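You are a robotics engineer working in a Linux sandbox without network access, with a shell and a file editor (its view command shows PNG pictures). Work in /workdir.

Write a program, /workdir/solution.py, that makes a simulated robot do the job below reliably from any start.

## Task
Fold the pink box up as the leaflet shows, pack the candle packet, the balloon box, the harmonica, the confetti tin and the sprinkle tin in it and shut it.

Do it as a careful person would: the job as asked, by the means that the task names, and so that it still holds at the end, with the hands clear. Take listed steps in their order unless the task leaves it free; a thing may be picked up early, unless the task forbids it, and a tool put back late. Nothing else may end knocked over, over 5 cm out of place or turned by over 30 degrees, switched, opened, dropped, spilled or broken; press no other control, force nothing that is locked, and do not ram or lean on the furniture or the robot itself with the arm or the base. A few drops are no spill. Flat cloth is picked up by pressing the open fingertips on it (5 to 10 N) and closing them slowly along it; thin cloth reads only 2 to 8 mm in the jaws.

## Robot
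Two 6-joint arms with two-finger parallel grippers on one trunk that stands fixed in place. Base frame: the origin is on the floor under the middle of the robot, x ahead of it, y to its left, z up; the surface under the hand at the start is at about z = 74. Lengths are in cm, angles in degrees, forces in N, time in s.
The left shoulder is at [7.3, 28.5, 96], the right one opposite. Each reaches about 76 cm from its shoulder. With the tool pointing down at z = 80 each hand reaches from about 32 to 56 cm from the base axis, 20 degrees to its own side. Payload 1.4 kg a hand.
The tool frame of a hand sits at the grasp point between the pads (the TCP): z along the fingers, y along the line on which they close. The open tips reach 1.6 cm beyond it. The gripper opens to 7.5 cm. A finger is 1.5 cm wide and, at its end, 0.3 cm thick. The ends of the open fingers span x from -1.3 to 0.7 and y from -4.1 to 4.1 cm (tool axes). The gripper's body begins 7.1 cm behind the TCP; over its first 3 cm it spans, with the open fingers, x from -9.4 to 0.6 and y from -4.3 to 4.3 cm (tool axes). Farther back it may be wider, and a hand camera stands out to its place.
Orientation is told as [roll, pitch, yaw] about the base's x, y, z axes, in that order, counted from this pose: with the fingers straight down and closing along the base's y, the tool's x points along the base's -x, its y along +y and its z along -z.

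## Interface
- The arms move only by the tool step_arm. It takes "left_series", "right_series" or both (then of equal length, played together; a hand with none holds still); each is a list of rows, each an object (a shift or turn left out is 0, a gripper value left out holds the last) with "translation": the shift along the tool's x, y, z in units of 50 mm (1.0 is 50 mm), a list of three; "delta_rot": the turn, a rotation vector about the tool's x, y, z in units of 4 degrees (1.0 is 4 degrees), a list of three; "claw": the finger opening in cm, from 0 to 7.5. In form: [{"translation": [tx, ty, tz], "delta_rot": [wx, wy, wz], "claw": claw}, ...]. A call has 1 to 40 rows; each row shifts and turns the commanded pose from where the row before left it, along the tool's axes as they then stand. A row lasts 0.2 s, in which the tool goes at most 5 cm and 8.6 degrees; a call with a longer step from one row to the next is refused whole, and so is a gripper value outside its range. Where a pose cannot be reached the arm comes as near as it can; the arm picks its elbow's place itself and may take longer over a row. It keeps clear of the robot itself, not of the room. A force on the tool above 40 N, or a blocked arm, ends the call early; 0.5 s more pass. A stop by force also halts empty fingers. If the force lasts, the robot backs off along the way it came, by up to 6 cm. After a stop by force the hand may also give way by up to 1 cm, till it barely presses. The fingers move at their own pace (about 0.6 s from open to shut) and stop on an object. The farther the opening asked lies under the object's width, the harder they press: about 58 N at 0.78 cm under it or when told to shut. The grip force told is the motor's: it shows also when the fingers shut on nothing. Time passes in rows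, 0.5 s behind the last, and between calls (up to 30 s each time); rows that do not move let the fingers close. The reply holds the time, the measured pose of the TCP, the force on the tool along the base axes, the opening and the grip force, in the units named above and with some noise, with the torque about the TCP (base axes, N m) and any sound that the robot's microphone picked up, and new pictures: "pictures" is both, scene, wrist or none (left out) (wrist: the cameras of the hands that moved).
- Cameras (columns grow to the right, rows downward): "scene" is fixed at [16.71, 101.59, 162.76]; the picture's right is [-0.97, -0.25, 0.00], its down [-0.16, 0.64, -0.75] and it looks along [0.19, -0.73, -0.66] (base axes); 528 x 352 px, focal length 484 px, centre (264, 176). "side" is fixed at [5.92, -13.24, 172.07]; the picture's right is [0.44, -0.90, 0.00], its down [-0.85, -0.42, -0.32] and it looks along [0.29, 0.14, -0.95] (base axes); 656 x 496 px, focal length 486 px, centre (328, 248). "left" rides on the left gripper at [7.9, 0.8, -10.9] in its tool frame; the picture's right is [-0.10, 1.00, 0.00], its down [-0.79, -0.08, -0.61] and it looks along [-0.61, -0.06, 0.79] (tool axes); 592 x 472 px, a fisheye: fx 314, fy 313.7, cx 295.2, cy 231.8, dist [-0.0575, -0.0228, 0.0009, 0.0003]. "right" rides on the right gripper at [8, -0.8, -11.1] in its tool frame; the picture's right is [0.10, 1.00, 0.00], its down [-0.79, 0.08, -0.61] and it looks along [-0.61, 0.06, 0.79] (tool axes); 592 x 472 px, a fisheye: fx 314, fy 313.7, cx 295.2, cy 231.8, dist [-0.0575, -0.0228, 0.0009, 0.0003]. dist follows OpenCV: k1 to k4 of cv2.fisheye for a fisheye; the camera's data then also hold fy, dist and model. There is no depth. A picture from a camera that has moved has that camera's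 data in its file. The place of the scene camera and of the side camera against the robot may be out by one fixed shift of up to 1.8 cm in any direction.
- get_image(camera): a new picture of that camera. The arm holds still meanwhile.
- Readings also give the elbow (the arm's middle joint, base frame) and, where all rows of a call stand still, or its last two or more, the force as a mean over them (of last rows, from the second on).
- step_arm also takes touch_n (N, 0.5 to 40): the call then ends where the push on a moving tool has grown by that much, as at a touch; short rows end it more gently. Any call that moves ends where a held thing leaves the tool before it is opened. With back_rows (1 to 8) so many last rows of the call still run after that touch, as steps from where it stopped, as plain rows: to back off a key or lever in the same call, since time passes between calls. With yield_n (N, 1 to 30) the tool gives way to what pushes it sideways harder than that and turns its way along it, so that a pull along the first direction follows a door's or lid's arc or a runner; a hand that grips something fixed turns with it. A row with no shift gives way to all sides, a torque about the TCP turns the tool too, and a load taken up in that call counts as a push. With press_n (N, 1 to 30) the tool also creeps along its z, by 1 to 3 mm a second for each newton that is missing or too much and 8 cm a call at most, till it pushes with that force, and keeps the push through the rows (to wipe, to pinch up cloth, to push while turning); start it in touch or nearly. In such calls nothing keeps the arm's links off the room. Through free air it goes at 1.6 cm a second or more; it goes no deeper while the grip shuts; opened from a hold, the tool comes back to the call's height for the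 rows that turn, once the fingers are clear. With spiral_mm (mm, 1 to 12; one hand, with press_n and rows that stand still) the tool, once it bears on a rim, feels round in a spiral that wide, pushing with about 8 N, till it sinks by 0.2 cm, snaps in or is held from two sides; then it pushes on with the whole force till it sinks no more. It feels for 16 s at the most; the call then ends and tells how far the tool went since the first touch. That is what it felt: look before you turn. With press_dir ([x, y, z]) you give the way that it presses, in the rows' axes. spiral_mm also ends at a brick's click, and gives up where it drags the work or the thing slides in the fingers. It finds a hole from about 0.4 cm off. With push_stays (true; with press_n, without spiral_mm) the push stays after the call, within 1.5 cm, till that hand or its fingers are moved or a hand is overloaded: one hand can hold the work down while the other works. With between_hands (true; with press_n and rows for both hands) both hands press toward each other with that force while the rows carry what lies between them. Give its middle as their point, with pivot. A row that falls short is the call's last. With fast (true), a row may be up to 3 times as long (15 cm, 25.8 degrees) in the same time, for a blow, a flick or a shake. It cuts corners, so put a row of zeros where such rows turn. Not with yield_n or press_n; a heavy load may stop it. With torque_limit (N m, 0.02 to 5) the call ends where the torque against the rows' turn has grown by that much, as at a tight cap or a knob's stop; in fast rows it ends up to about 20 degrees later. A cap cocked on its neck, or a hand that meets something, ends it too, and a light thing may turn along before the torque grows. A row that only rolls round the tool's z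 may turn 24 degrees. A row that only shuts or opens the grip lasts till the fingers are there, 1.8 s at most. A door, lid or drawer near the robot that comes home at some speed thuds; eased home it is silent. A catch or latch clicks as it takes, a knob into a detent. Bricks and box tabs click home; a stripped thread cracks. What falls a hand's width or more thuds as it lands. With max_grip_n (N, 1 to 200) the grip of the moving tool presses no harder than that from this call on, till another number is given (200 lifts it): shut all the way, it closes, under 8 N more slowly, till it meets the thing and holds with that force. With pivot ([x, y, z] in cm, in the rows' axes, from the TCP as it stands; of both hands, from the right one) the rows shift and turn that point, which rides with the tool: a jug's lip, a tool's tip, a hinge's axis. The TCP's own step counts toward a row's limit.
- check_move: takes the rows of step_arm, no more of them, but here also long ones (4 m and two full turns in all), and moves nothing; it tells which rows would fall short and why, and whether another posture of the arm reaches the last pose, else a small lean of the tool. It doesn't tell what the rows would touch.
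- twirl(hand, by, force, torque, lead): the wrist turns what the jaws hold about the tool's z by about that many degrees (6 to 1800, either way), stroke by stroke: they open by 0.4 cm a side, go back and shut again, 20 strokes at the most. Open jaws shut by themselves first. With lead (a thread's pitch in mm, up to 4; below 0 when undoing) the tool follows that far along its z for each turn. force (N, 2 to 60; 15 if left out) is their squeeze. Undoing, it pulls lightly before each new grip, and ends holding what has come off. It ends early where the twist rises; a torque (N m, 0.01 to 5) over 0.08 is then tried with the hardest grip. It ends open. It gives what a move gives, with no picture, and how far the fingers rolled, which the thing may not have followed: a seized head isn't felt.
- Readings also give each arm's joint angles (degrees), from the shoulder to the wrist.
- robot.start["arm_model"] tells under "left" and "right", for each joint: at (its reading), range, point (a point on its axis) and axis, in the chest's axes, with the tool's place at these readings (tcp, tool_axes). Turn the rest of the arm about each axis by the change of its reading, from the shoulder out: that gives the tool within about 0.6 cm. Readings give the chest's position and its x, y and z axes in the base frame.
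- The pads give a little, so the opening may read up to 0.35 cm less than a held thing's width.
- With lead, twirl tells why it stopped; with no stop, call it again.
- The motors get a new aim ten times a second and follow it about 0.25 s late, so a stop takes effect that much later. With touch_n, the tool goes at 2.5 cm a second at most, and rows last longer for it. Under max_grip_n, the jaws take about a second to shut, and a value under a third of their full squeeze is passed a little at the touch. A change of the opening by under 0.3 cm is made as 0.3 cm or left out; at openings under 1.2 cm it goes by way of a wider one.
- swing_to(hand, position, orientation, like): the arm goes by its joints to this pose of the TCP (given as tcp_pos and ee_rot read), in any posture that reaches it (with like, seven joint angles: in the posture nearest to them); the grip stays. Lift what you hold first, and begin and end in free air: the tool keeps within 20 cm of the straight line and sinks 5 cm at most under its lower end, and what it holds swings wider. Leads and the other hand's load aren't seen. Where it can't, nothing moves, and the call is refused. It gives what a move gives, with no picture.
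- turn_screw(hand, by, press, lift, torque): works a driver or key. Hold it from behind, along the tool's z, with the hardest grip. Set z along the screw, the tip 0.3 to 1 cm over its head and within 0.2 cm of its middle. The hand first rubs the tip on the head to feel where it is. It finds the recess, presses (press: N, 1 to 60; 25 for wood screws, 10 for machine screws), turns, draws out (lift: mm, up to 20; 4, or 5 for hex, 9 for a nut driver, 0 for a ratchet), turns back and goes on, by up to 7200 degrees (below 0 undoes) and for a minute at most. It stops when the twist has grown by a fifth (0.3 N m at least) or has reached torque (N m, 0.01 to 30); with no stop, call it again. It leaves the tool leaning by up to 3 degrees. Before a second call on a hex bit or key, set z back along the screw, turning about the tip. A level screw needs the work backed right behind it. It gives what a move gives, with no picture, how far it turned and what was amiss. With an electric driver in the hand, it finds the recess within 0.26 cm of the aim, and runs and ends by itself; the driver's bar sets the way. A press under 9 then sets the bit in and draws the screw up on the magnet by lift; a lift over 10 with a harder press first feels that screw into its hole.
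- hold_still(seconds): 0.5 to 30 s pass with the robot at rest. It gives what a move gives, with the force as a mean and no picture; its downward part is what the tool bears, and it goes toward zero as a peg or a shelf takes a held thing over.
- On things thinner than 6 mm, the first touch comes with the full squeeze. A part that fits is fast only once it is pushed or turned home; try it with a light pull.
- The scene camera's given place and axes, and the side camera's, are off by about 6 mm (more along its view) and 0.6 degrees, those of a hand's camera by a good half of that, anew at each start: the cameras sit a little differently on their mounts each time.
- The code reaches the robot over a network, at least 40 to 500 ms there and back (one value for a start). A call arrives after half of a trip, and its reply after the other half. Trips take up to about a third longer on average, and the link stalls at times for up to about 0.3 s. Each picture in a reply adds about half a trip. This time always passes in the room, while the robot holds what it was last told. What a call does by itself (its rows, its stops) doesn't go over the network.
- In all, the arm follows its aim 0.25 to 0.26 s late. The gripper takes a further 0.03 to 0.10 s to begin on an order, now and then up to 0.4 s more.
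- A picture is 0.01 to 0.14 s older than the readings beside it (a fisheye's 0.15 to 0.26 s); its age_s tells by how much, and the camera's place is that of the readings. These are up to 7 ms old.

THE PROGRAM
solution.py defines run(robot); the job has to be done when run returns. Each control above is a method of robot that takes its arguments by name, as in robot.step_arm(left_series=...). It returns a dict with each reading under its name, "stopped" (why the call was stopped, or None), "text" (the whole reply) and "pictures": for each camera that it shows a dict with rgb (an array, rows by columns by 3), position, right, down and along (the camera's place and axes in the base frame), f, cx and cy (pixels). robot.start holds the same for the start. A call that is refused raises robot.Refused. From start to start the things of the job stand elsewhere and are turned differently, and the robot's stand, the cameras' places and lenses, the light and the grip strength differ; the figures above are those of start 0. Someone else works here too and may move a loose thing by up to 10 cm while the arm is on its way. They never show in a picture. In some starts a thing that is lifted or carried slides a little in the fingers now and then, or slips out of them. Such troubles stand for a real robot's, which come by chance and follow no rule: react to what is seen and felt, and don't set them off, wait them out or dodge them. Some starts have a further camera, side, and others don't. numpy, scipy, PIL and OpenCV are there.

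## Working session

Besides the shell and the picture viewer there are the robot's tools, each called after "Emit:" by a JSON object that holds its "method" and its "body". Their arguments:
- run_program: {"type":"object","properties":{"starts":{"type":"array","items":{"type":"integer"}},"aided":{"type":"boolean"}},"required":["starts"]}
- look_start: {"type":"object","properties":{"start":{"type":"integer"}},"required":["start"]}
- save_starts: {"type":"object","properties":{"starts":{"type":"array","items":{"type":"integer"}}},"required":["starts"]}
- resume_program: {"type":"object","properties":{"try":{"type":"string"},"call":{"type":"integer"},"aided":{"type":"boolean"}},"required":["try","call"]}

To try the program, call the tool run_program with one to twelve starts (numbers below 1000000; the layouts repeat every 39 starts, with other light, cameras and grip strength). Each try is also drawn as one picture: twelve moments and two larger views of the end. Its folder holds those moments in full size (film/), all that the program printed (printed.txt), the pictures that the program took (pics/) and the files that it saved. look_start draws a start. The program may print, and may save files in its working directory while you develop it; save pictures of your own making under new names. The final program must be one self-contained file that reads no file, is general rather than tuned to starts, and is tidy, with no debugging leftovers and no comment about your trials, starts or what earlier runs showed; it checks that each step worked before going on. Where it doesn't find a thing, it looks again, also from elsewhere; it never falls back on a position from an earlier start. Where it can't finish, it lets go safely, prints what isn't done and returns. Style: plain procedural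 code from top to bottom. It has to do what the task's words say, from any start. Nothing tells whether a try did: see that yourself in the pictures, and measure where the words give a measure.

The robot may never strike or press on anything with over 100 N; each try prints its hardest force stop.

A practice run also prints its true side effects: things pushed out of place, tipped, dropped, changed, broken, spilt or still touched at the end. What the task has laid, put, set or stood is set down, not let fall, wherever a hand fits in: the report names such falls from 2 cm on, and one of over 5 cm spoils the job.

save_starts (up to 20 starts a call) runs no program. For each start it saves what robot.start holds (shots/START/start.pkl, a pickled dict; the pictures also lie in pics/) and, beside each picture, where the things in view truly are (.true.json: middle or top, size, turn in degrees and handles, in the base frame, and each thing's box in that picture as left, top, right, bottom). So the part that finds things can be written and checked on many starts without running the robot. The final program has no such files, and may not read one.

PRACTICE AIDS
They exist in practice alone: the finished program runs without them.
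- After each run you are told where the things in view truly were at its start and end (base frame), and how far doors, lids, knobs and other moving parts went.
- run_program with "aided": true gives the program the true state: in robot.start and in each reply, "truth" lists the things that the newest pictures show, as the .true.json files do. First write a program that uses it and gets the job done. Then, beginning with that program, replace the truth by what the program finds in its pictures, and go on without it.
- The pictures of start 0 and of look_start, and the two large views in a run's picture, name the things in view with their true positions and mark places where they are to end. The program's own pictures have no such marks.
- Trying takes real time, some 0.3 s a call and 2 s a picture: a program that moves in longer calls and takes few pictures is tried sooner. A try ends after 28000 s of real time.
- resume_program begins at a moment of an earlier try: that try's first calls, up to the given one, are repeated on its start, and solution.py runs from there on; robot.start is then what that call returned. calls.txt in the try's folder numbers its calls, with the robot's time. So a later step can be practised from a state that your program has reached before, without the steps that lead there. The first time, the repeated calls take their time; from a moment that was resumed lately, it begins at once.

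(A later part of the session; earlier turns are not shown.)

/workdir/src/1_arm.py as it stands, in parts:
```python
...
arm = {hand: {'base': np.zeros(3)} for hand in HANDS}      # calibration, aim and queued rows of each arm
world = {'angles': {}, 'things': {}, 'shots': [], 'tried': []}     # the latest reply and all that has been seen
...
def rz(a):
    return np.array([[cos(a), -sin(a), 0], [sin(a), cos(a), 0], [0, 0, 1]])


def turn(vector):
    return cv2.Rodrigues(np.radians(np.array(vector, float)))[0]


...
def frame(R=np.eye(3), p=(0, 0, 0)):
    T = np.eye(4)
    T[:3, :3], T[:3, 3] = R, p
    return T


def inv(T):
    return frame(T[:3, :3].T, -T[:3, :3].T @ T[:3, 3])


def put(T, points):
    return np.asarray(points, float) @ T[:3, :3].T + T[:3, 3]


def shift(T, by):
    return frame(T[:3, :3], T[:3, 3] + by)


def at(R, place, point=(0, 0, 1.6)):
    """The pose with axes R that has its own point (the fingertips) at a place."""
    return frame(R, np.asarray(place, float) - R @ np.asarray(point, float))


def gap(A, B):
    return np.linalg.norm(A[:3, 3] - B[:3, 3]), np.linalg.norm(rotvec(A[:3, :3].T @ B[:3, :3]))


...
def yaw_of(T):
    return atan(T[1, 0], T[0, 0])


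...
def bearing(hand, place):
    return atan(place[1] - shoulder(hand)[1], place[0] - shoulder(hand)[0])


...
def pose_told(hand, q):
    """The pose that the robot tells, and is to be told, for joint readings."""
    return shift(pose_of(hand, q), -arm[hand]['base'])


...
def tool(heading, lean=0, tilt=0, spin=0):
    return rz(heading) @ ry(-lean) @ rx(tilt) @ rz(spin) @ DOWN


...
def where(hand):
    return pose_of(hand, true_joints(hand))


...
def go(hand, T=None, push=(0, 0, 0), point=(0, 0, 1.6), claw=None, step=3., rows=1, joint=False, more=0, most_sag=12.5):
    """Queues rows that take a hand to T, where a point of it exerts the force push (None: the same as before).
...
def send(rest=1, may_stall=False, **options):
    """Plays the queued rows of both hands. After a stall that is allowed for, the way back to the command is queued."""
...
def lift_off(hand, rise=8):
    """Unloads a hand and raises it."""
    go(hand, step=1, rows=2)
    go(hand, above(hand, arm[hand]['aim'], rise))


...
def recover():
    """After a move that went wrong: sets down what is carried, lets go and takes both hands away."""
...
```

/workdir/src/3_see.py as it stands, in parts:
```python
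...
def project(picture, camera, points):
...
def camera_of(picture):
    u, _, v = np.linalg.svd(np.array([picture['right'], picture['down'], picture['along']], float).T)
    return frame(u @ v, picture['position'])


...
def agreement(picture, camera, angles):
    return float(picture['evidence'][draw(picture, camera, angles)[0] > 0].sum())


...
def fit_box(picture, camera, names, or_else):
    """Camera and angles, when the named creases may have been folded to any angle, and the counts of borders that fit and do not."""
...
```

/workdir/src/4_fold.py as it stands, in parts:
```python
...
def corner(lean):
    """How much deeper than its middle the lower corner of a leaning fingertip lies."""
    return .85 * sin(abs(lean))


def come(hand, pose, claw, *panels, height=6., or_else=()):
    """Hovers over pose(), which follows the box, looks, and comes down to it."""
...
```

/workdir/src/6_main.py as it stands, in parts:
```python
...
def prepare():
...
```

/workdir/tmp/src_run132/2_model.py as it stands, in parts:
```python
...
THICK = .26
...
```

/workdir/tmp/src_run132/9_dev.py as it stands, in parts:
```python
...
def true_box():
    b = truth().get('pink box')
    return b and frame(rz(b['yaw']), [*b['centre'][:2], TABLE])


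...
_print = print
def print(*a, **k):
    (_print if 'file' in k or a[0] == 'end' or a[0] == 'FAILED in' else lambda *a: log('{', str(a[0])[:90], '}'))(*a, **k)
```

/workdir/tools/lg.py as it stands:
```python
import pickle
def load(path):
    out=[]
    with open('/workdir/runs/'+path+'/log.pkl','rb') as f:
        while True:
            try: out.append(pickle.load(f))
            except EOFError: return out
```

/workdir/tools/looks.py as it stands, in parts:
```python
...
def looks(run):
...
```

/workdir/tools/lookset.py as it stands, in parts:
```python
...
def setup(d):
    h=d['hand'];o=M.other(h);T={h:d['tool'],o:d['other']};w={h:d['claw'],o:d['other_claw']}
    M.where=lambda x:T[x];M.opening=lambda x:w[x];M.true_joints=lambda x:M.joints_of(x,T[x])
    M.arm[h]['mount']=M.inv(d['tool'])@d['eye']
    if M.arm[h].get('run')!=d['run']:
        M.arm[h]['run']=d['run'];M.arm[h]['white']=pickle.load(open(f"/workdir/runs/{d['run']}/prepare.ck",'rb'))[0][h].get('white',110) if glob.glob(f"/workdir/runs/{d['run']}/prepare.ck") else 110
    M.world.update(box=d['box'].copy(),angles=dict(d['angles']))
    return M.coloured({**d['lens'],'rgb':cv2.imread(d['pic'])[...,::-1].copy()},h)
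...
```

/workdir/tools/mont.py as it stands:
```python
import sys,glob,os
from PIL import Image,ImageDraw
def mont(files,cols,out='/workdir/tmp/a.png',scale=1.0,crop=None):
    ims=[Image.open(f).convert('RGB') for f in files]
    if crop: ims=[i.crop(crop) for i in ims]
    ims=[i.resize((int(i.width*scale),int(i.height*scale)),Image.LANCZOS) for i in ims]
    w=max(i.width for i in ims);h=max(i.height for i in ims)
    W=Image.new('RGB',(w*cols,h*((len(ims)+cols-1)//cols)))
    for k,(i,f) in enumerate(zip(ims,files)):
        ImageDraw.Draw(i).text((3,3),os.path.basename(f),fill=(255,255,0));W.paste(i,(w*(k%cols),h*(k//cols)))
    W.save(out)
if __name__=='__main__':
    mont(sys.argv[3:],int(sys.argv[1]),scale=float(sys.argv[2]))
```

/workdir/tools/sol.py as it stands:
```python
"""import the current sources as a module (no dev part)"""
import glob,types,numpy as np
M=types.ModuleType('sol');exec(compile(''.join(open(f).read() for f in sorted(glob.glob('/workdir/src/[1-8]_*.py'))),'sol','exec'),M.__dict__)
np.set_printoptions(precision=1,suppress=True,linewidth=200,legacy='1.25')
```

View /workdir/tmp/a.png

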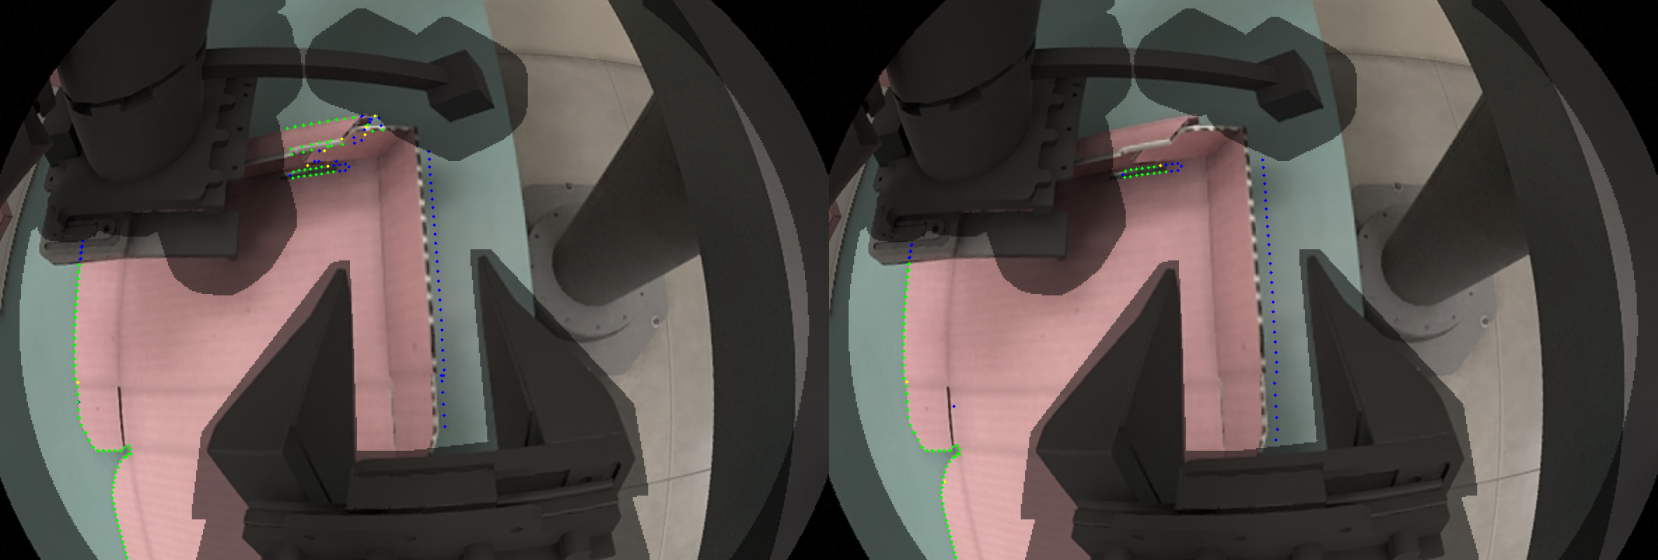

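```bash
cd /workdir && export OMP_NUM_THREADS=1 OPENBLAS_NUM_THREADS=1 && cat > tmp/h2.py <<'E'
import sys,pickle,glob;sys.path.insert(0,'/workdir/tools')
from lookset import *
from looks import looks
run=sys.argv[1];LL=looks(run)
for n in map(int,sys.argv[2:]):
    d=[d for d in LL if d['n']==n][0];p=setup(d);f=M.fit_edges;cam0=M.inv(d['box'])@d['eye']
    def spy(*a,**k):
        r=f(*a,**k);print('  ',a[4],r[3],r[4],round(M.agreement(p,r[0],r[1])),{k:round(v) for k,v in r[1].items() if abs(v)>4},(r[0]-cam0)[:3,3]);return r
    M.fit_edges=spy;print(n,d['pic'][-14:],{k:round(v) for k,v in d['true'].items() if abs(v)>4},d['fresh']&{'sideL'});M.fit_box(p,cam0,[('top' if x=='hood' else x) for x in d['names']],d['or_else']);M.fit_edges=f
E
python tmp/h2.py 139_start300 262 291; python - <<'E'
import pickle,glob,numpy as np
np.set_printoptions(precision=2,suppress=True,linewidth=200)
for r in ('139_start300','139_start339','139_start378','139_start417','133_start222'):
    for t in ('prepare','close_front','259_stand_near_side'):
        for f in glob.glob(f'/workdir/runs/{r}/{t}.ck')+([] if t!='259_stand_near_side' else sorted(glob.glob(f'/workdir/runs/{r}/2*_anchor.ck'))[:1]):
            a,w,n=pickle.load(open(f,'rb'));print(r,t[:8],[sum(s[0]==h for s in w['shots']) for h in a],a['left']['offset'],a['left']['base'],(np.linalg.inv(a['left']['given mount'])@a['left']['mount'])[:3,3],w['gauge'][:3,3])
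E
```

```text
262 s/307_left.png {'sideL': 50, 'front earL': 105, 'front earR': 105, 'front': 88, 'top': 49, 'sideR': 52} {'sideL'}
   (8, 5, 3) 172 71 33981 {'sideL': 53, 'sideR': 55, 'front earL': 105, 'front earR': 105, 'top': 50, 'front': 88} [ 0.3 -1.2  0.3]
   (8, 5, 3) 141 55 32393 {'sideL': 53, 'sideR': 55, 'front earL': 61, 'front earR': 61, 'top': 52, 'front': 48} [ 0.5 -1.4  0.2]
   (5, 3, 3) 176 69 34695 {'sideL': 53, 'sideR': 55, 'front earL': 104, 'front earR': 105, 'top': 50, 'front': 88} [ 0.  -1.2  0.3]
   (5, 3, 3) 177 13 34667 {'sideL': 53, 'sideR': 55, 'front earL': 61, 'front earR': 61, 'top': 52, 'front': 48} [-0.5 -0.8  0.3]
   (3, 3) 181 12 34643 {'sideL': 52, 'sideR': 55, 'front earL': 61, 'front earR': 61, 'top': 52, 'front': 48} [-0.6 -0.8  0.2]
291 s/337_left.png {'sideL': 51, 'front earL': 104, 'front earR': 104, 'front': 87, 'top': 50, 'sideR': 54} {'sideL'}
   (8, 5, 3) 189 74 34341 {'sideL': 53, 'sideR': 55, 'front earL': 104, 'front earR': 105, 'top': 43, 'front': 87, 'inner': 10} [ 0.4 -1.1  0.2]
   (8, 5, 3) 143 51 32992 {'sideL': 53, 'sideR': 55, 'front earL': 61, 'front earR': 61, 'top': 44, 'front': 48, 'inner': 10} [ 0.6 -1.2  0.2]
   (5, 3, 3) 195 68 35112 {'sideL': 53, 'sideR': 55, 'front earL': 104, 'front earR': 105, 'top': 43, 'front': 87, 'inner': 10} [ 0.1 -0.9  0.2]
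   (5, 3, 3) 179 16 35254 {'sideL': 54, 'sideR': 55, 'front earL': 61, 'front earR': 61, 'top': 44, 'front': 48, 'inner': 10} [-0.4 -0.7  0.2]
   (3, 3) 181 17 35264 {'sideL': 53, 'sideR': 55, 'front earL': 61, 'front earR': 61, 'top': 44, 'front': 48, 'inner': 10} [-0.5 -0.6  0.2]
139_start300 prepare [6, 6] [ 1.41  1.12 -0.58  4.67  0.41  4.34] [ 1.59  1.53 -0.16] [-0.16  0.11 -0.09] [ 0.38 -1.53  0.  ]
139_start300 259_stan [9, 12] [ 0.97  1.26 -1.79  6.64 -0.01  4.03] [ 1.9   1.24 -0.47] [-0.08  0.1  -0.21] [ 0.04 -0.22  0.  ]
139_start339 prepare [5, 6] [ 0.07  0.28  0.7   4.67 -0.    2.2 ] [ 2.29  0.34 -0.28] [-0.02  0.07  0.11] [0.33 0.12 0.  ]
139_start378 prepare [6, 6] [ 0.87  0.52 -0.11  5.32  0.02  3.71] [ 2.11  1.1  -0.38] [-0.45 -0.19 -0.12] [ 0.3  -0.95  0.  ]
139_start378 close_fr [9, 12] [ 0.58  0.8  -0.78  6.14 -0.21  3.44] [ 2.2   0.93 -0.39] [-0.4  -0.19 -0.19] [-0.01  0.07  0.  ]
139_start378 259_stan [9, 12] [ 0.58  0.8  -0.78  6.14 -0.21  3.44] [ 2.2   0.93 -0.39] [-0.4  -0.19 -0.19] [-0.01  0.07  0.  ]
139_start417 prepare [6, 6] [ 0.99  0.59 -0.2   5.27  0.08  3.68] [ 2.03  1.2  -0.36] [-0.06 -0.3   0.63] [ 0.31 -1.09  0.  ]
133_start222 prepare [4, 6] [-0.07  0.02  0.8   5.09 -0.12  2.21] [ 2.51  0.24 -0.33] [-0.12 -0.2   0.53] [0.35 0.23 0.  ]
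133_start222 close_fr [7, 12] [ 0.06  0.48  0.39  5.2  -0.39  2.63] [ 2.43  0.53 -0.13] [-0.13 -0.24  0.49] [-0.01  0.4   0.  ]
133_start222 259_stan [7, 12] [ 0.06  0.48  0.39  5.2  -0.39  2.63] [ 2.43  0.53 -0.13] [-0.13 -0.24  0.49] [-0.01  0.4   0.  ]
```

```bash
cd /workdir && export OMP_NUM_THREADS=1 OPENBLAS_NUM_THREADS=1 && cat > tmp/h3.py <<'E'
import sys,pickle,glob;sys.path.insert(0,'/workdir/tools')
from sol import *
def res(a,w):
    o=[]
    for hand,place,q,points,pixels,normal in w['shots']:
        A=a[hand];cam=M.inv(w['places'][place])@M.shift(M.pose_told(hand,q+A['offset']),A['base'])@A['mount']
        e=((M.project(A['lens'],cam,points)-pixels)*normal).sum(1);o.append(f"{hand[0]}{place}:{len(e)}/{np.sqrt(np.mean(e**2)):.1f}")
    return ' '.join(o)
for r in sys.argv[1:]:
    f=(sorted(glob.glob(f'/workdir/runs/{r}/2*_anchor.ck'))+[f'/workdir/runs/{r}/prepare.ck'])[0]
    a,w,n=pickle.load(open(f,'rb'));M.arm.update(a);M.world.update(w);print(r,res(a,w))
    if len(sys.argv)==2:
        for s in w['shots']:
            if s[0]=='left':print(s[1],s[2])
        print([np.round(T[:2,3],1) for T in w['places']],np.array(a['left']['tips']).reshape(-1,4))
E
python tmp/h3.py 139_start300 139_start339 139_start378 139_start417 133_start222 139_start93; python tmp/h3.py 139_start300 | tail -22
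```

```text
139_start300 l0:192/27.2 l0:127/1.8 l0:86/1.5 l0:145/6.5 l0:92/2.0 l0:113/2.5 r0:176/0.9 r0:112/1.2 r0:130/1.2 r0:115/0.7 r0:117/1.6 r0:172/2.3 l1:143/1.1 l1:111/2.0 l1:91/5.5 r1:187/1.2 r1:139/0.8 r1:212/1.4 r1:102/2.2 r1:139/1.0 r1:132/1.6
139_start339 l0:192/42.6 l0:117/0.8 l0:80/1.4 l0:93/0.9 l0:119/0.9 r0:178/0.7 r0:119/0.7 r0:139/0.8 r0:127/1.3 r0:120/0.8 r0:170/1.3
139_start378 l0:197/22.5 l0:119/0.9 l0:89/1.0 l0:145/4.2 l0:91/1.1 l0:121/1.8 r0:176/0.7 r0:111/1.0 r0:126/1.2 r0:114/0.6 r0:114/1.3 r0:167/1.9 l1:140/0.9 l1:116/1.6 l1:94/3.5 r1:177/1.2 r1:129/0.7 r1:217/1.0 r1:102/2.2 r1:133/0.9 r1:133/1.4
139_start417 l0:191/30.4 l0:124/1.8 l0:81/1.1 l0:143/3.1 l0:91/1.5 l0:127/2.4 r0:181/0.9 r0:115/0.8 r0:130/1.1 r0:115/1.0 r0:119/0.9 r0:168/1.6
133_start222 l0:192/40.2 l0:116/1.3 l0:71/1.3 l0:114/0.9 r0:182/0.7 r0:118/1.0 r0:133/1.1 r0:121/0.9 r0:123/1.4 r0:172/1.6 l1:114/0.9 l1:114/0.9 l1:88/2.5 r1:192/0.9 r1:145/0.8 r1:225/1.4 r1:101/1.5 r1:136/0.8 r1:135/1.7
139_start93 l0:119/0.6 l0:133/0.9 l0:70/1.3 l0:126/1.7 l0:85/1.4 l0:122/1.2 r0:46/1.1 r0:59/0.8 r0:68/1.6 r0:68/1.1 r0:130/1.4 l1:142/0.9 l1:110/1.1 l1:96/1.9 r1:186/1.1 r1:153/0.9 r1:110/1.8 r1:128/1.0 r1:131/1.8
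139_start300 l0:192/27.2 l0:127/1.8 l0:86/1.5 l0:145/6.5 l0:92/2.0 l0:113/2.5 r0:176/0.9 r0:112/1.2 r0:130/1.2 r0:115/0.7 r0:117/1.6 r0:172/2.3 l1:143/1.1 l1:111/2.0 l1:91/5.5 r1:187/1.2 r1:139/0.8 r1:212/1.4 r1:102/2.2 r1:139/1.0 r1:132/1.6
0 [24.1 60.6 35.  73.8 90.2 -0.6]
0 [ 31.6  51.4  59.3  49.6 116.2  59.5]
0 [ 11.4  36.2  91.7  14.9  58.9 -75.5]
0 [21.7 72.2 32.7 70.  65.  35.1]
0 [ 33.6  40.1  91.1  12.7 114.4 -16.8]
0 [ 31.2  56.   56.6  59.2 100.  -61.8]
1 [ 31.2  26.1 106.3  35.5 115.4  57.2]
1 [  5.7  12.8 128.4   6.7  61.4 -65.8]
1 [18.4 48.9 77.3 54.3 65.3 31.2]
[array([52.2,  7.8]), array([41.5, 14.1])] [[214.6 196.3 374.6 182. ]
 [214.5 195.4 374.7 182. ]
 [214.6 196.3 374.6 182. ]
 [214.6 196.2 374.7 182. ]
 [214.5 196.3 374.6 182. ]
 [214.7 196.3 374.5 181.8]
 [214.9 196.1 374.2 182. ]
 [214.8 196.3 374.2 182. ]
 [214.8 196.5 374.2 182. ]]
```

```bash
cd /workdir && export OMP_NUM_THREADS=1 OPENBLAS_NUM_THREADS=1 && cat > tmp/h4.py <<'E'
import sys,pickle,glob;sys.path.insert(0,'/workdir/tools')
from sol import *
from scipy.optimize import least_squares
for r in sys.argv[1:]:
    a,w,n=pickle.load(open(f'/workdir/runs/{r}/prepare.ck','rb'));M.arm.update(a);M.world.update(w);print(r)
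    B=M.frame(M.rz(-31),[52.2,7.9,74])
    for hand,place,q,points,pixels,normal in w['shots']:
        if hand!='left':continue
        A=a[hand];T=M.pose_told(hand,q);c0=T@A['given mount']
        def cam(x):return M.frame(M.turn(x[3:])@c0[:3,:3],c0[:3,3]+x[:3])
        f=least_squares(lambda x:((M.project(A['lens'],M.inv(B)@cam(x),points)-pixels)*normal).sum(1),np.zeros(6))
        print(q,f.x,np.sqrt(np.mean(f.fun**2)).round(2))
E
python tmp/h4.py 139_start300 139_start339 ; ls runs/139_start300/pics | head -24 | grep png | tr '\n' ' '; python - <<'E'
import sys;sys.path.insert(0,'/workdir/tools')
from lg import load
for e in load('139_start300')[:22]:
    if e[0]=='call':print(e[1],e[2],e[4].get('left_joint angles'),e[4].get('time_s'),e[4].get('stopped'),[t['centre'] for t in e[4].get('truth') or [] if t['name']=='pink box'])
E
```

```text
139_start300
[24.1 60.6 35.  73.8 90.2 -0.6] [-0.4  1.  -0.8  4.1 10.5  1.6] 0.34
[ 31.6  51.4  59.3  49.6 116.2  59.5] [ 0.6  0.9 -0.3  2.   4.6  1.4] 0.48
[ 11.4  36.2  91.7  14.9  58.9 -75.5] [-0.   0.6 -1.5  0.   7.5  0.9] 0.44
[21.7 72.2 32.7 70.  65.  35.1] [0.2 1.  0.3 2.8 7.1 1.8] 0.42
[ 33.6  40.1  91.1  12.7 114.4 -16.8] [ 0.5  1.  -0.2  1.7  4.9  1.1] 0.25
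[ 31.2  56.   56.6  59.2 100.  -61.8] [ 0.7  0.8 -0.1  2.4  5.2  1.9] 0.44
139_start339
[23.9 61.  34.3 73.5 89.5 -0.7] [-0.7  0.9 -1.5  4.7 12.2  2.2] 0.38
[ 31.7  49.7  60.5  47.4 116.2  59.8] [ 0.9  0.9 -0.6  1.7  4.5  1.8] 0.42
[17.5 63.8 47.2 54.1 57.9 19.9] [0.7 0.5 0.7 1.8 7.1 2. ] 0.35
[ 33.9  40.6  90.3  12.4 114.9 -14.1] [ 0.6  0.8 -0.5  1.3  5.   1.3] 0.25
[ 31.4  52.6  62.8  55.7 100.7 -59.5] [ 0.8  0.8 -0.3  2.2  5.2  2.3] 0.5
000_left.png 000_right.png 000_scene.png 000_side.png 004_left.png 007_left.png 010_left.png 013_left.png 016_left.png 019_left.png 022_left.png 025_left.png 1 swing_to [44.4, 17.9, 0.0, 78.9, 82.2, 89.4, 44.2] 0.8 None [[52.2, 7.9, 74.1]]
2 swing_to [44.4, 17.9, 0.0, 78.9, 82.2, 89.4, 44.2] 1.6 None [[52.2, 7.9, 74.1]]
3 step_arm [20.9, -3.1, 0.0, 115.1, 53.3, 90.4, -0.1] 4.3 None [[52.2, 7.9, 74.1]]
4 get_image None None None [[52.2, 7.9, 74.1]]
5 step_arm [30.0, 25.9, 0.0, 80.0, 59.4, 90.3, -0.4] 7.0 None [[52.2, 7.9, 74.1]]
6 get_image None None None [[52.2, 7.9, 74.1]]
7 step_arm [30.1, 25.9, 0.0, 80.0, 59.4, 90.3, -0.4] 9.6 None [[52.2, 7.9, 74.1]]
8 step_arm [23.9, 60.7, 0.0, 34.9, 73.9, 90.3, -0.7] 12.0 None [[52.2, 7.9, 74.1]]
9 get_image None None None [[52.2, 7.9, 74.1]]
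10 step_arm [31.8, 51.4, 0.0, 59.3, 49.6, 116.3, 59.6] 16.6 None [[52.2, 7.9, 74.1]]
11 get_image None None None [[52.2, 7.9, 74.1]]
12 step_arm [11.3, 36.1, 0.0, 91.7, 14.9, 58.9, -75.6] 23.6 None [[52.2, 7.9, 74.1]]
13 get_image None None None [[52.2, 7.9, 74.1]]
14 step_arm [21.9, 72.2, 0.0, 32.7, 70.0, 65.0, 35.1] 32.5 None [[52.2, 7.9, 74.1]]
15 get_image None None None [[52.2, 7.9, 74.1]]
16 step_arm [33.7, 40.0, 0.0, 91.1, 12.8, 114.5, -16.8] 38.9 None [[52.2, 7.9, 74.1]]
17 get_image None None None [[52.2, 7.9, 74.1]]
18 step_arm [31.1, 56.0, 0.0, 56.6, 59.2, 99.9, -61.8] 44.7 None [[52.2, 7.9, 74.1]]
19 get_image None None None [[52.2, 7.9, 74.1]]
20 step_arm [-17.8, 6.8, 0.0, 110.2, 58.5, 89.3, -5.0] 53.6 None [[52.2, 7.9, 74.1]]
21 step_arm [-17.9, 6.7, 0.0, 110.3, 58.5, 89.3, -5.0] 58.5 None [[52.2, 7.9, 74.1]]
22 get_image None None None [[52.2, 7.9, 74.1]]
```

```bash
cd /workdir && export OMP_NUM_THREADS=1 OPENBLAS_NUM_THREADS=1 && cat > tmp/h5.py <<'E'
import sys,pickle,glob,json;sys.path.insert(0,'/workdir/tools')
from sol import *
r=sys.argv[1]
a,w,n=pickle.load(open(f'/workdir/runs/{r}/prepare.ck','rb'));M.arm.update(a)
js=sorted(glob.glob(f'/workdir/runs/{r}/pics/0[0-2]*_left.json'))
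C=[]
for f in js:
    j=json.load(open(f));j=j.get('camera',j)
    try:C.append((f[-13:],M.camera_of(j),j.get('age_s')))
    except Exception as e:print(j);raise
for hand,place,q,*_ in w['shots']:
    if hand=='left':
        c0=M.pose_told(hand,q)@a[hand]['given mount'];b=min(C,key=lambda c:sum(M.gap(c[1],c0)));print(q,b[0],np.round(M.gap(b[1],c0),2),b[2])
E
python tmp/h5.py 139_start300; python tmp/h5.py 139_start339; python - <<'E'
import sys;sys.path.insert(0,'/workdir/tools')
from lg import load
import numpy as np
for e in load('139_start300')[:22]:
    if e[0]=='call' and e[1] in(7,8,14):print(e[1],len(e[3]['left_series']),[np.round(np.linalg.norm(r['translation'])*5,1) for r in e[3]['left_series']][-12:],e[4]['text'][:700])
E
```

```text
[24.1 60.6 35.  73.8 90.2 -0.6] 010_left.json [0.2 0. ] 0.221
[ 31.6  51.4  59.3  49.6 116.2  59.5] 013_left.json [0.2 0.2] 0.21
[ 11.4  36.2  91.7  14.9  58.9 -75.5] 016_left.json [0.2 0.1] 0.208
[21.7 72.2 32.7 70.  65.  35.1] 019_left.json [0.1 0.1] 0.21
[ 33.6  40.1  91.1  12.7 114.4 -16.8] 022_left.json [0.1 0.2] 0.209
[ 31.2  56.   56.6  59.2 100.  -61.8] 025_left.json [0.2 0.2] 0.216
[23.9 61.  34.3 73.5 89.5 -0.7] 010_left.json [0.1 0.1] 0.209
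[ 31.7  49.7  60.5  47.4 116.2  59.8] 013_left.json [0.1 0.1] 0.192
[17.5 63.8 47.2 54.1 57.9 19.9] 019_left.json [0.1 0.2] 0.189
[ 33.9  40.6  90.3  12.4 114.9 -14.1] 022_left.json [0.1 0.2] 0.209
[ 31.4  52.6  62.8  55.7 100.7 -59.5] 025_left.json [0.2 0.1] 0.192Traceback (most recent call last):
  File "<stdin>", line 5, in <module>
KeyError: 'left_series'
```

```bash
cd /workdir && export OMP_NUM_THREADS=1 OPENBLAS_NUM_THREADS=1 && python - <<'E'
import sys;sys.path.insert(0,'/workdir/tools')
from lg import load
import numpy as np
for e in load('139_start300')[:22]:
    if e[0]=='call' and e[1] in(8,10,14):print(e[1],e[4]['left_tcp_pos'],e[4]['left_ee_rot'],e[4]['left_contact_force'],e[4]['left_moment'],e[4]['left_elbow'])
E
python tmp/h4.py 139_start378 131_start183 130_start144 2>&1 | cut -c1-100; python tools/mont.py 2 0.8 runs/139_start300/pics/010_left.png runs/139_start300/pics/000_scene.png
```

```text
8 [51.82, 9.8, 88.09] [0.4, -10.6, -24.6] [-4.5, 1.7, -0.7] [-0.06, -0.05, -0.04] [28.88, 19.79, 108.89]
10 [53.69, 5.11, 86.12] [-5.4, -32.0, 34.0] [1.3, -0.4, -0.3] [-0.01, 0.06, -0.03] [25.18, 18.1, 112.5]
14 [49.54, 2.47, 81.88] [-23.6, 9.8, 10.1] [-3.5, 1.4, -0.4] [-0.03, -0.01, 0.0] [31.21, 19.9, 104.11]
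139_start378
[23.2 60.2 35.7 73.9 90.2 -0.7] [-0.6  0.5 -0.6  3.8  9.6  2.1] 0.36
[ 31.3  51.8  59.5  50.3 115.6  59.5] [ 0.8  0.5 -0.5  1.8  5.1  1.8] 0.45
[ 11.8  36.4  91.3  15.6  59.6 -73.8] [-0.4  0.6 -1.8  0.4  7.5  1.7] 0.38
[21.7 70.4 34.6 69.1 65.2 35.2] [0.4 0.4 0.7 2.7 6.9 1.9] 0.45
[ 33.8  40.5  91.   12.3 114.6 -16. ] [ 0.2  0.8 -0.7  1.9  5.1  1.7] 0.27
[ 31.5  53.5  61.2  56.3 100.7 -60.9] [ 0.4  1.1 -0.3  2.6  4.8  2.2] 0.56
131_start183
[24.4 61.  35.9 73.8 90.3 -0.6] [-0.8  0.7 -0.4  4.6  9.9  2.3] 0.35
[ 31.6  51.6  59.3  49.9 115.9  59.8] [ 0.5  0.4 -0.3  2.   5.   2.2] 0.44
[ 12.   36.1  91.6  15.8  59.7 -73.8] [-0.4  1.  -1.6  0.1  7.4  1.8] 0.39
[21.6 69.6 37.9 67.5 65.3 35.7] [0.6 0.5 1.1 3.  6.9 2.1] 0.46
[ 33.9  40.3  91.2  12.  114.7 -15.5] [-0.1  0.9 -0.4  1.8  4.8  1.7] 0.23
[ 31.4  53.4  61.4  56.3 100.7 -60.4] [0.3 1.3 0.1 2.3 4.5 2.4] 0.48
130_start144
[23.5 61.3 33.4 72.7 90.3 -0.7] [-1.   0.8 -1.4  5.1 13.1  2.3] 0.35
[ 31.6  48.7  62.2  45.9 116.   59.7] [ 0.8  0.7 -0.3  1.5  4.9  1.7] 0.46
[ 29.3  39.1  91.2   7.5 107.6 -32.5] [ 0.2  0.6 -0.7  0.9  5.6  1.5] 0.24
[ 31.2  52.7  63.   55.1 101.  -59. ] [ 0.5  0.9 -0.1  2.3  5.1  2.5] 0.54
```

View /workdir/tmp/a.png

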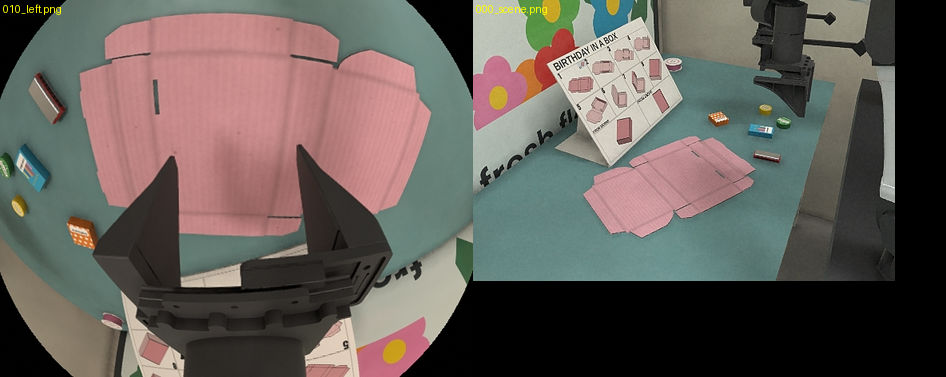

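```bash
cd /workdir; cat tools/v.sh; cat tools/build.py; ls dev; python - <<'E'
import glob,json
o=[]
for f in sorted(glob.glob('/workdir/shots/*/pics/*scene*.true.json')+glob.glob('/workdir/shots/*/*scene*.true.json')):
    j=json.load(open(f));j=j if isinstance(j,list) else j.get('things') or list(j.values())[0]
    b=[t for t in j if t['name']=='pink box']
    if b:o.append((int(f.split('/')[3]),*[round(v) for v in b[0]['centre'][:2]],round(b[0]['yaw'])))
print(sorted(set(o)))
E
```

```text
# v.sh CK NAME "kwargs" [count]
python - "$2" "$3" "${4:-2}" <<'F'
import sys
open('/workdir/dev/str.py','w').write(open('/workdir/dev/str0.py').read()+f'''
def first():
    for _ in range({sys.argv[3]}):
        if angle({sys.argv[1]!r}) < 50: trial({sys.argv[1]!r}, {sys.argv[2]})
''')
F
python tools/build.py resume=$1 until=first extra=dev/str.py
"""build.py [final] [resume=RUN/STEP] [until=STEP] [true=look,find_blank] [extra=file]"""
import sys,glob
o=dict(a.split('=') if '=' in a else (a,1) for a in sys.argv[1:])
s=''.join(open(f).read() for f in sorted(glob.glob('/workdir/src/[1-8]_*.py')))
if 'final' not in o:
    s+=open('/workdir/src/9_dev.py').read()+f"RESUME={o.get('resume')!r};UNTIL={o.get('until')!r};WATCH={o.get('watch','').split(',')!r};SPY={o.get('spy')!r};SHOW={o.get('show','front,top,inner,sideL,sideR').replace('_',' ').split(',')!r}\n"
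    for n in filter(None,o.get('true','').split(',')): s+=f'{n}=true_{n}\n'
    if 'extra' in o: s+=open(o['extra']).read()
open('/workdir/solution.py','w').write(s)
__pycache__
a1.py
b1.py
b2.py
box.py
c1.py
c2.py
c3.py
c3_worked.py
core.py
fine.py
fold.py
kin.py
lock.py
lock2.py
p1.py
p2.py
q1.py
rec.py
s1.py
str.py
str0.py
trunk.py
vis0.py
[(0, 39, 12, -16), (1, 54, 20, 21), (2, 54, 20, 22), (3, 46, 26, 29), (4, 44, 20, -10), (5, 33, 11, 23), (6, 47, 13, 3), (7, 39, 16, -24), (8, 50, 14, 1), (9, 43, 14, 13), (10, 42, 28, -35), (11, 52, 17, 11), (12, 41, 16, 10), (13, 36, 23, 31), (14, 49, 18, -3), (15, 42, 34, 8), (16, 39, 19, 14), (17, 46, 15, 26), (18, 39, 25, 3), (19, 50, 17, -7), (20, 37, 20, 32), (21, 50, 31, -2), (22, 40, 13, 6), (23, 33, 10, -7), (24, 43, 28, -34), (25, 43, 28, -11), (26, 51, 25, 16), (27, 52, 8, -31), (28, 36, 16, -14), (29, 39, 8, 23), (30, 36, 22, 19), (31, 53, 26, -36), (32, 44, 10, 15), (33, 46, 4, -6), (34, 48, 20, 14), (35, 41, 5, 14), (36, 39, 13, -30), (37, 50, 18, -9), (38, 47, 13, 0)]
```

```bash
cd /workdir && export OMP_NUM_THREADS=1 OPENBLAS_NUM_THREADS=1 && cat > dev/drag.py <<'E'


def trial(tag, lean, tilt, claw, force, by, spin=0, y=0):
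    def pose():
        place = put(world['box'], [-3, 2, THICK + corner(lean)])
        return at(tool(bearing('left', place), lean, tilt, spin), place, (-.2, y * claw / 2, 1.6))
    come('left', pose, claw)
    go('left', push=[0, 0, -force], step=.5, rows=4, point=(-.2, y * claw / 2, 1.6))
    send()
    b0, t0 = true_box(), where('left')
    by = np.array([*by, 0.])
    go('left', shift(pose(), by), push=[0, 0, -force] + .3 * force * by / np.linalg.norm(by), step=1, point=(-.2, y * claw / 2, 1.6))
    go('left', push=[0, 0, -force], rows=2, point=(-.2, y * claw / 2, 1.6))
    send()
    b1, t1, F = true_box(), where('left'), world['now']['left_contact_force']
    lift_off('left', 5)
    send()
    _print(tag, 'hand', (put(t1, [0, 0, 1.6]) - put(t0, [0, 0, 1.6]))[:2], 'box', (b1 - b0)[:2, 3], round(yaw_of(b1) - yaw_of(b0)), 'then', (true_box() - b1)[:2, 3], F)
    world['box'] = world['gauge'] @ true_box()


def first():
    for args in (('open lean20', 20, 0, 7.5, 15, (-3, 4)), ('shut lean20', 20, 0, 0, 15, (-3, 4)), ('open lean0', 0, 0, 7.5, 15, (-3, 4)),
                 ('open lean0 8N', 0, 0, 7.5, 8, (3, 4)), ('tilt+', 10, 20, 6, 15, (-3, 4), 0, 1), ('tilt-', 10, 20, 6, 15, (3, -4), 0, 1),
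                 ('open lean10 25N', 10, 0, 7.5, 25, (-3, 4))):
        try: trial(*args)
        except Trouble as why: _print(args[0], why); recover()
E
python - <<'E'
import sys;sys.path.insert(0,'/workdir/tools')
from sol import *
for y in (1,-1):print(y,M.put(M.frame(M.tool(0,10,20)),[0,y*3,1.6]))
E
python tools/build.py resume=139_start339/60_prise until=first extra=dev/drag.py; ls runs/139_start339/*.ck | xargs -n1 basename | tr '\n' ' '
```

```text
1 [ 0.1  3.4 -0.5]
-1 [ 0.4 -2.3 -2.5]
100_stroke.ck 103_stroke.ck 116_stroke.ck 129_stroke.ck 139_stroke.ck 155_carry.ck 163_carry.ck 171_carry.ck 33_scan_table.ck 47_move_thing.ck 64_prise.ck 71_stroke.ck 74_stroke.ck 77_stroke.ck 80_stroke.ck 83_stroke.ck 86_stroke.ck 89_stroke.ck clear_way.ck prepare.ck 
```

```bash
cd /workdir && sed -i "s/(-3, 4), 0, 1)/(-3, 4), 0, -1)/; s/(3, -4), 0, 1)/(3, -4), 0, -1)/" dev/drag.py && python tools/build.py resume=139_start339/64_prise until=first extra=dev/drag.py
```

```text
(no output)
```

Emit:
{"method": "resume_program", "body": {"try": "139_start339", "call": 64, "aided": true}}

```text
start 339: the program ran to its end; ended at 244 s after 35 calls; force stops 0; side effects: none; picture: runs/140_start339/film.png
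truly, at the start (base frame, cm): pink box middle [52.2, 7.9, 74.1], turned -31.0 degrees; candle packet middle [40.2, -17.9, 74.8], turned -82.0 degrees; pink box inside top [52.3, 8.1, 74.3], turned -31.0 degrees; balloon box middle [54.1, -18.9, 74.9], turned -130.0 degrees; harmonica middle [35.4, -6.2, 74.8], turned -176.0 degrees; confetti tin middle [35.1, -25.1, 74.8], turned -19.0 degrees; sprinkle tin middle [42.3, -30.7, 74.9], turned 160.0 degrees; pink box left front ear middle [37.8, 6.3, 74.1], turned to 0.0 degrees (shut 90.0, open 0.0); pink box left side middle [42.2, 13.8, 74.1], turned to 0.0 degrees (shut 90.0, open 0.0); pink box inner wall middle [45.5, -3.4, 74.1], turned to 0.0 degrees (shut 90.0, open 0.0); pink box wall top middle [46.7, -1.5, 74.1], turned to -0.0 degrees (shut 90.0, open 0.0); pink box front wall middle [47.8, 0.5, 74.1], turned to -0.0 degrees (shut 90.0, open 0.0); pink box left back ear middle [46.6, 21.2, 74.1], turned to 0.0 degrees (shut 90.0, open 0.0); pink box back wall middle [56.6, 15.3, 74.1], turned to -0.0 degrees (shut 90.0, open 0.0); pink box right front ear middle [57.7, -5.5, 74.1], turned to 0.0 degrees (shut 90.0, open 0.0); pink box left lid wing middle [51.8, 28.0, 74.1], turned to 0.0 degrees (shut 90.0, open 0.0)
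truly, at the end (base frame, cm): pink box middle [42.3, 23.4, 74.2], turned -39.0 degrees; candle packet middle [40.2, -17.9, 74.8], turned -82.0 degrees; pink box inside top [42.4, 23.6, 74.3], turned -39.0 degrees; balloon box middle [54.1, -18.9, 74.9], turned -130.0 degrees; harmonica middle [52.2, -27.9, 74.8], turned -177.0 degrees; confetti tin middle [35.1, -25.1, 74.8], turned -19.0 degrees; sprinkle tin middle [42.3, -30.7, 74.9], turned 160.0 degrees; pink box left side middle [33.3, 30.8, 74.2], turned to 0.1 degrees (shut 90.0, open 0.0); pink box back wall middle [47.7, 30.1, 74.2], turned to 0.0 degrees (shut 90.0, open 0.0); pink box left back ear middle [38.7, 37.4, 74.2], turned to 0.1 degrees (shut 90.0, open 0.0); pink box front wall middle [36.8, 16.7, 74.2], turned to 0.1 degrees (shut 90.0, open 0.0); pink box left front ear middle [27.8, 24.0, 74.2], turned to 0.1 degrees (shut 90.0, open 0.0); pink box wall top middle [35.4, 15.0, 74.2], turned to 0.0 degrees (shut 90.0, open 0.0); pink box lid middle [52.8, 36.4, 74.2], turned to -0.0 degrees (shut 90.0, open 0.0); pink box inner wall middle [33.9, 13.2, 74.2], turned to 0.0 degrees (shut 90.0, open 0.0); pink box left lid wing middle [44.8, 43.3, 74.2], turned to 0.0 degrees (shut 90.0, open 0.0)
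truly, parts that move: pink box left front ear turns from 90 (shut) to 0 (open) degrees: 0 at the start, 0 to 0.1 on the way, 0.1 at the end; pink box left side turns from 90 (shut) to 0 (open) degrees: 0 at the start, 0 to 0.1 on the way, 0.1 at the end; pink box inner wall turns from 90 (shut) to 0 (open) degrees: 0 at the start, 0 to 0 on the way, 0 at the end; pink box wall top turns from 90 (shut) to 0 (open) degrees: -0 at the start, -0 to -0 on the way, 0 at the end; pink box front wall turns from 90 (shut) to 0 (open) degrees: -0 at the start, -0 to 0.1 on the way, 0.1 at the end; pink box left back ear turns from 90 (shut) to 0 (open) degrees: 0 at the start, 0 to 0.1 on the way, 0.1 at the end; pink box back wall turns from 90 (shut) to 0 (open) degrees: -0 at the start, -0 to -0 on the way, 0 at the end; pink box right front ear turns from 90 (shut) to 0 (open) degrees: 0 at the start, 0 to 0 on the way, 0 at the end
open lean20 hand [-3.1  4.2] box [-2.5  3. ] -1 then [0.1 0. ] [0.4, -0.2, 9.3]
shut lean20 hand [-3.2  4.2] box [-3.1  3.4] -2 then [0.1 0. ] [-0.8, 0.8, 8.5]
open lean0 hand [-2.3  3.6] box [-1.8  2.5] 0 then [-0.1  0. ] [-0.5, -0.4, 8.8]
open lean0 8N hand [2.8 3.9] box [1.2 2.4] -4 then [0. 0.] [-0.4, -0.1, 6.4]
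tilt+ hand [-2.5  3.6] box [-2.2  2.7] -1 then [0.  0.1] [0.5, -0.1, 9.6]
tilt- hand [ 0.9 -2. ] box [ 0.7 -1.4] 0 then [ 0.1 -0.1] [0.8, 0.2, 15.7]
open lean10 25N hand [-2.8  3.8] box [-2.3  2.9] 0 then [0. 0.] [0.7, -0.4, 15.5]
end 99 {'sL': 3}
```

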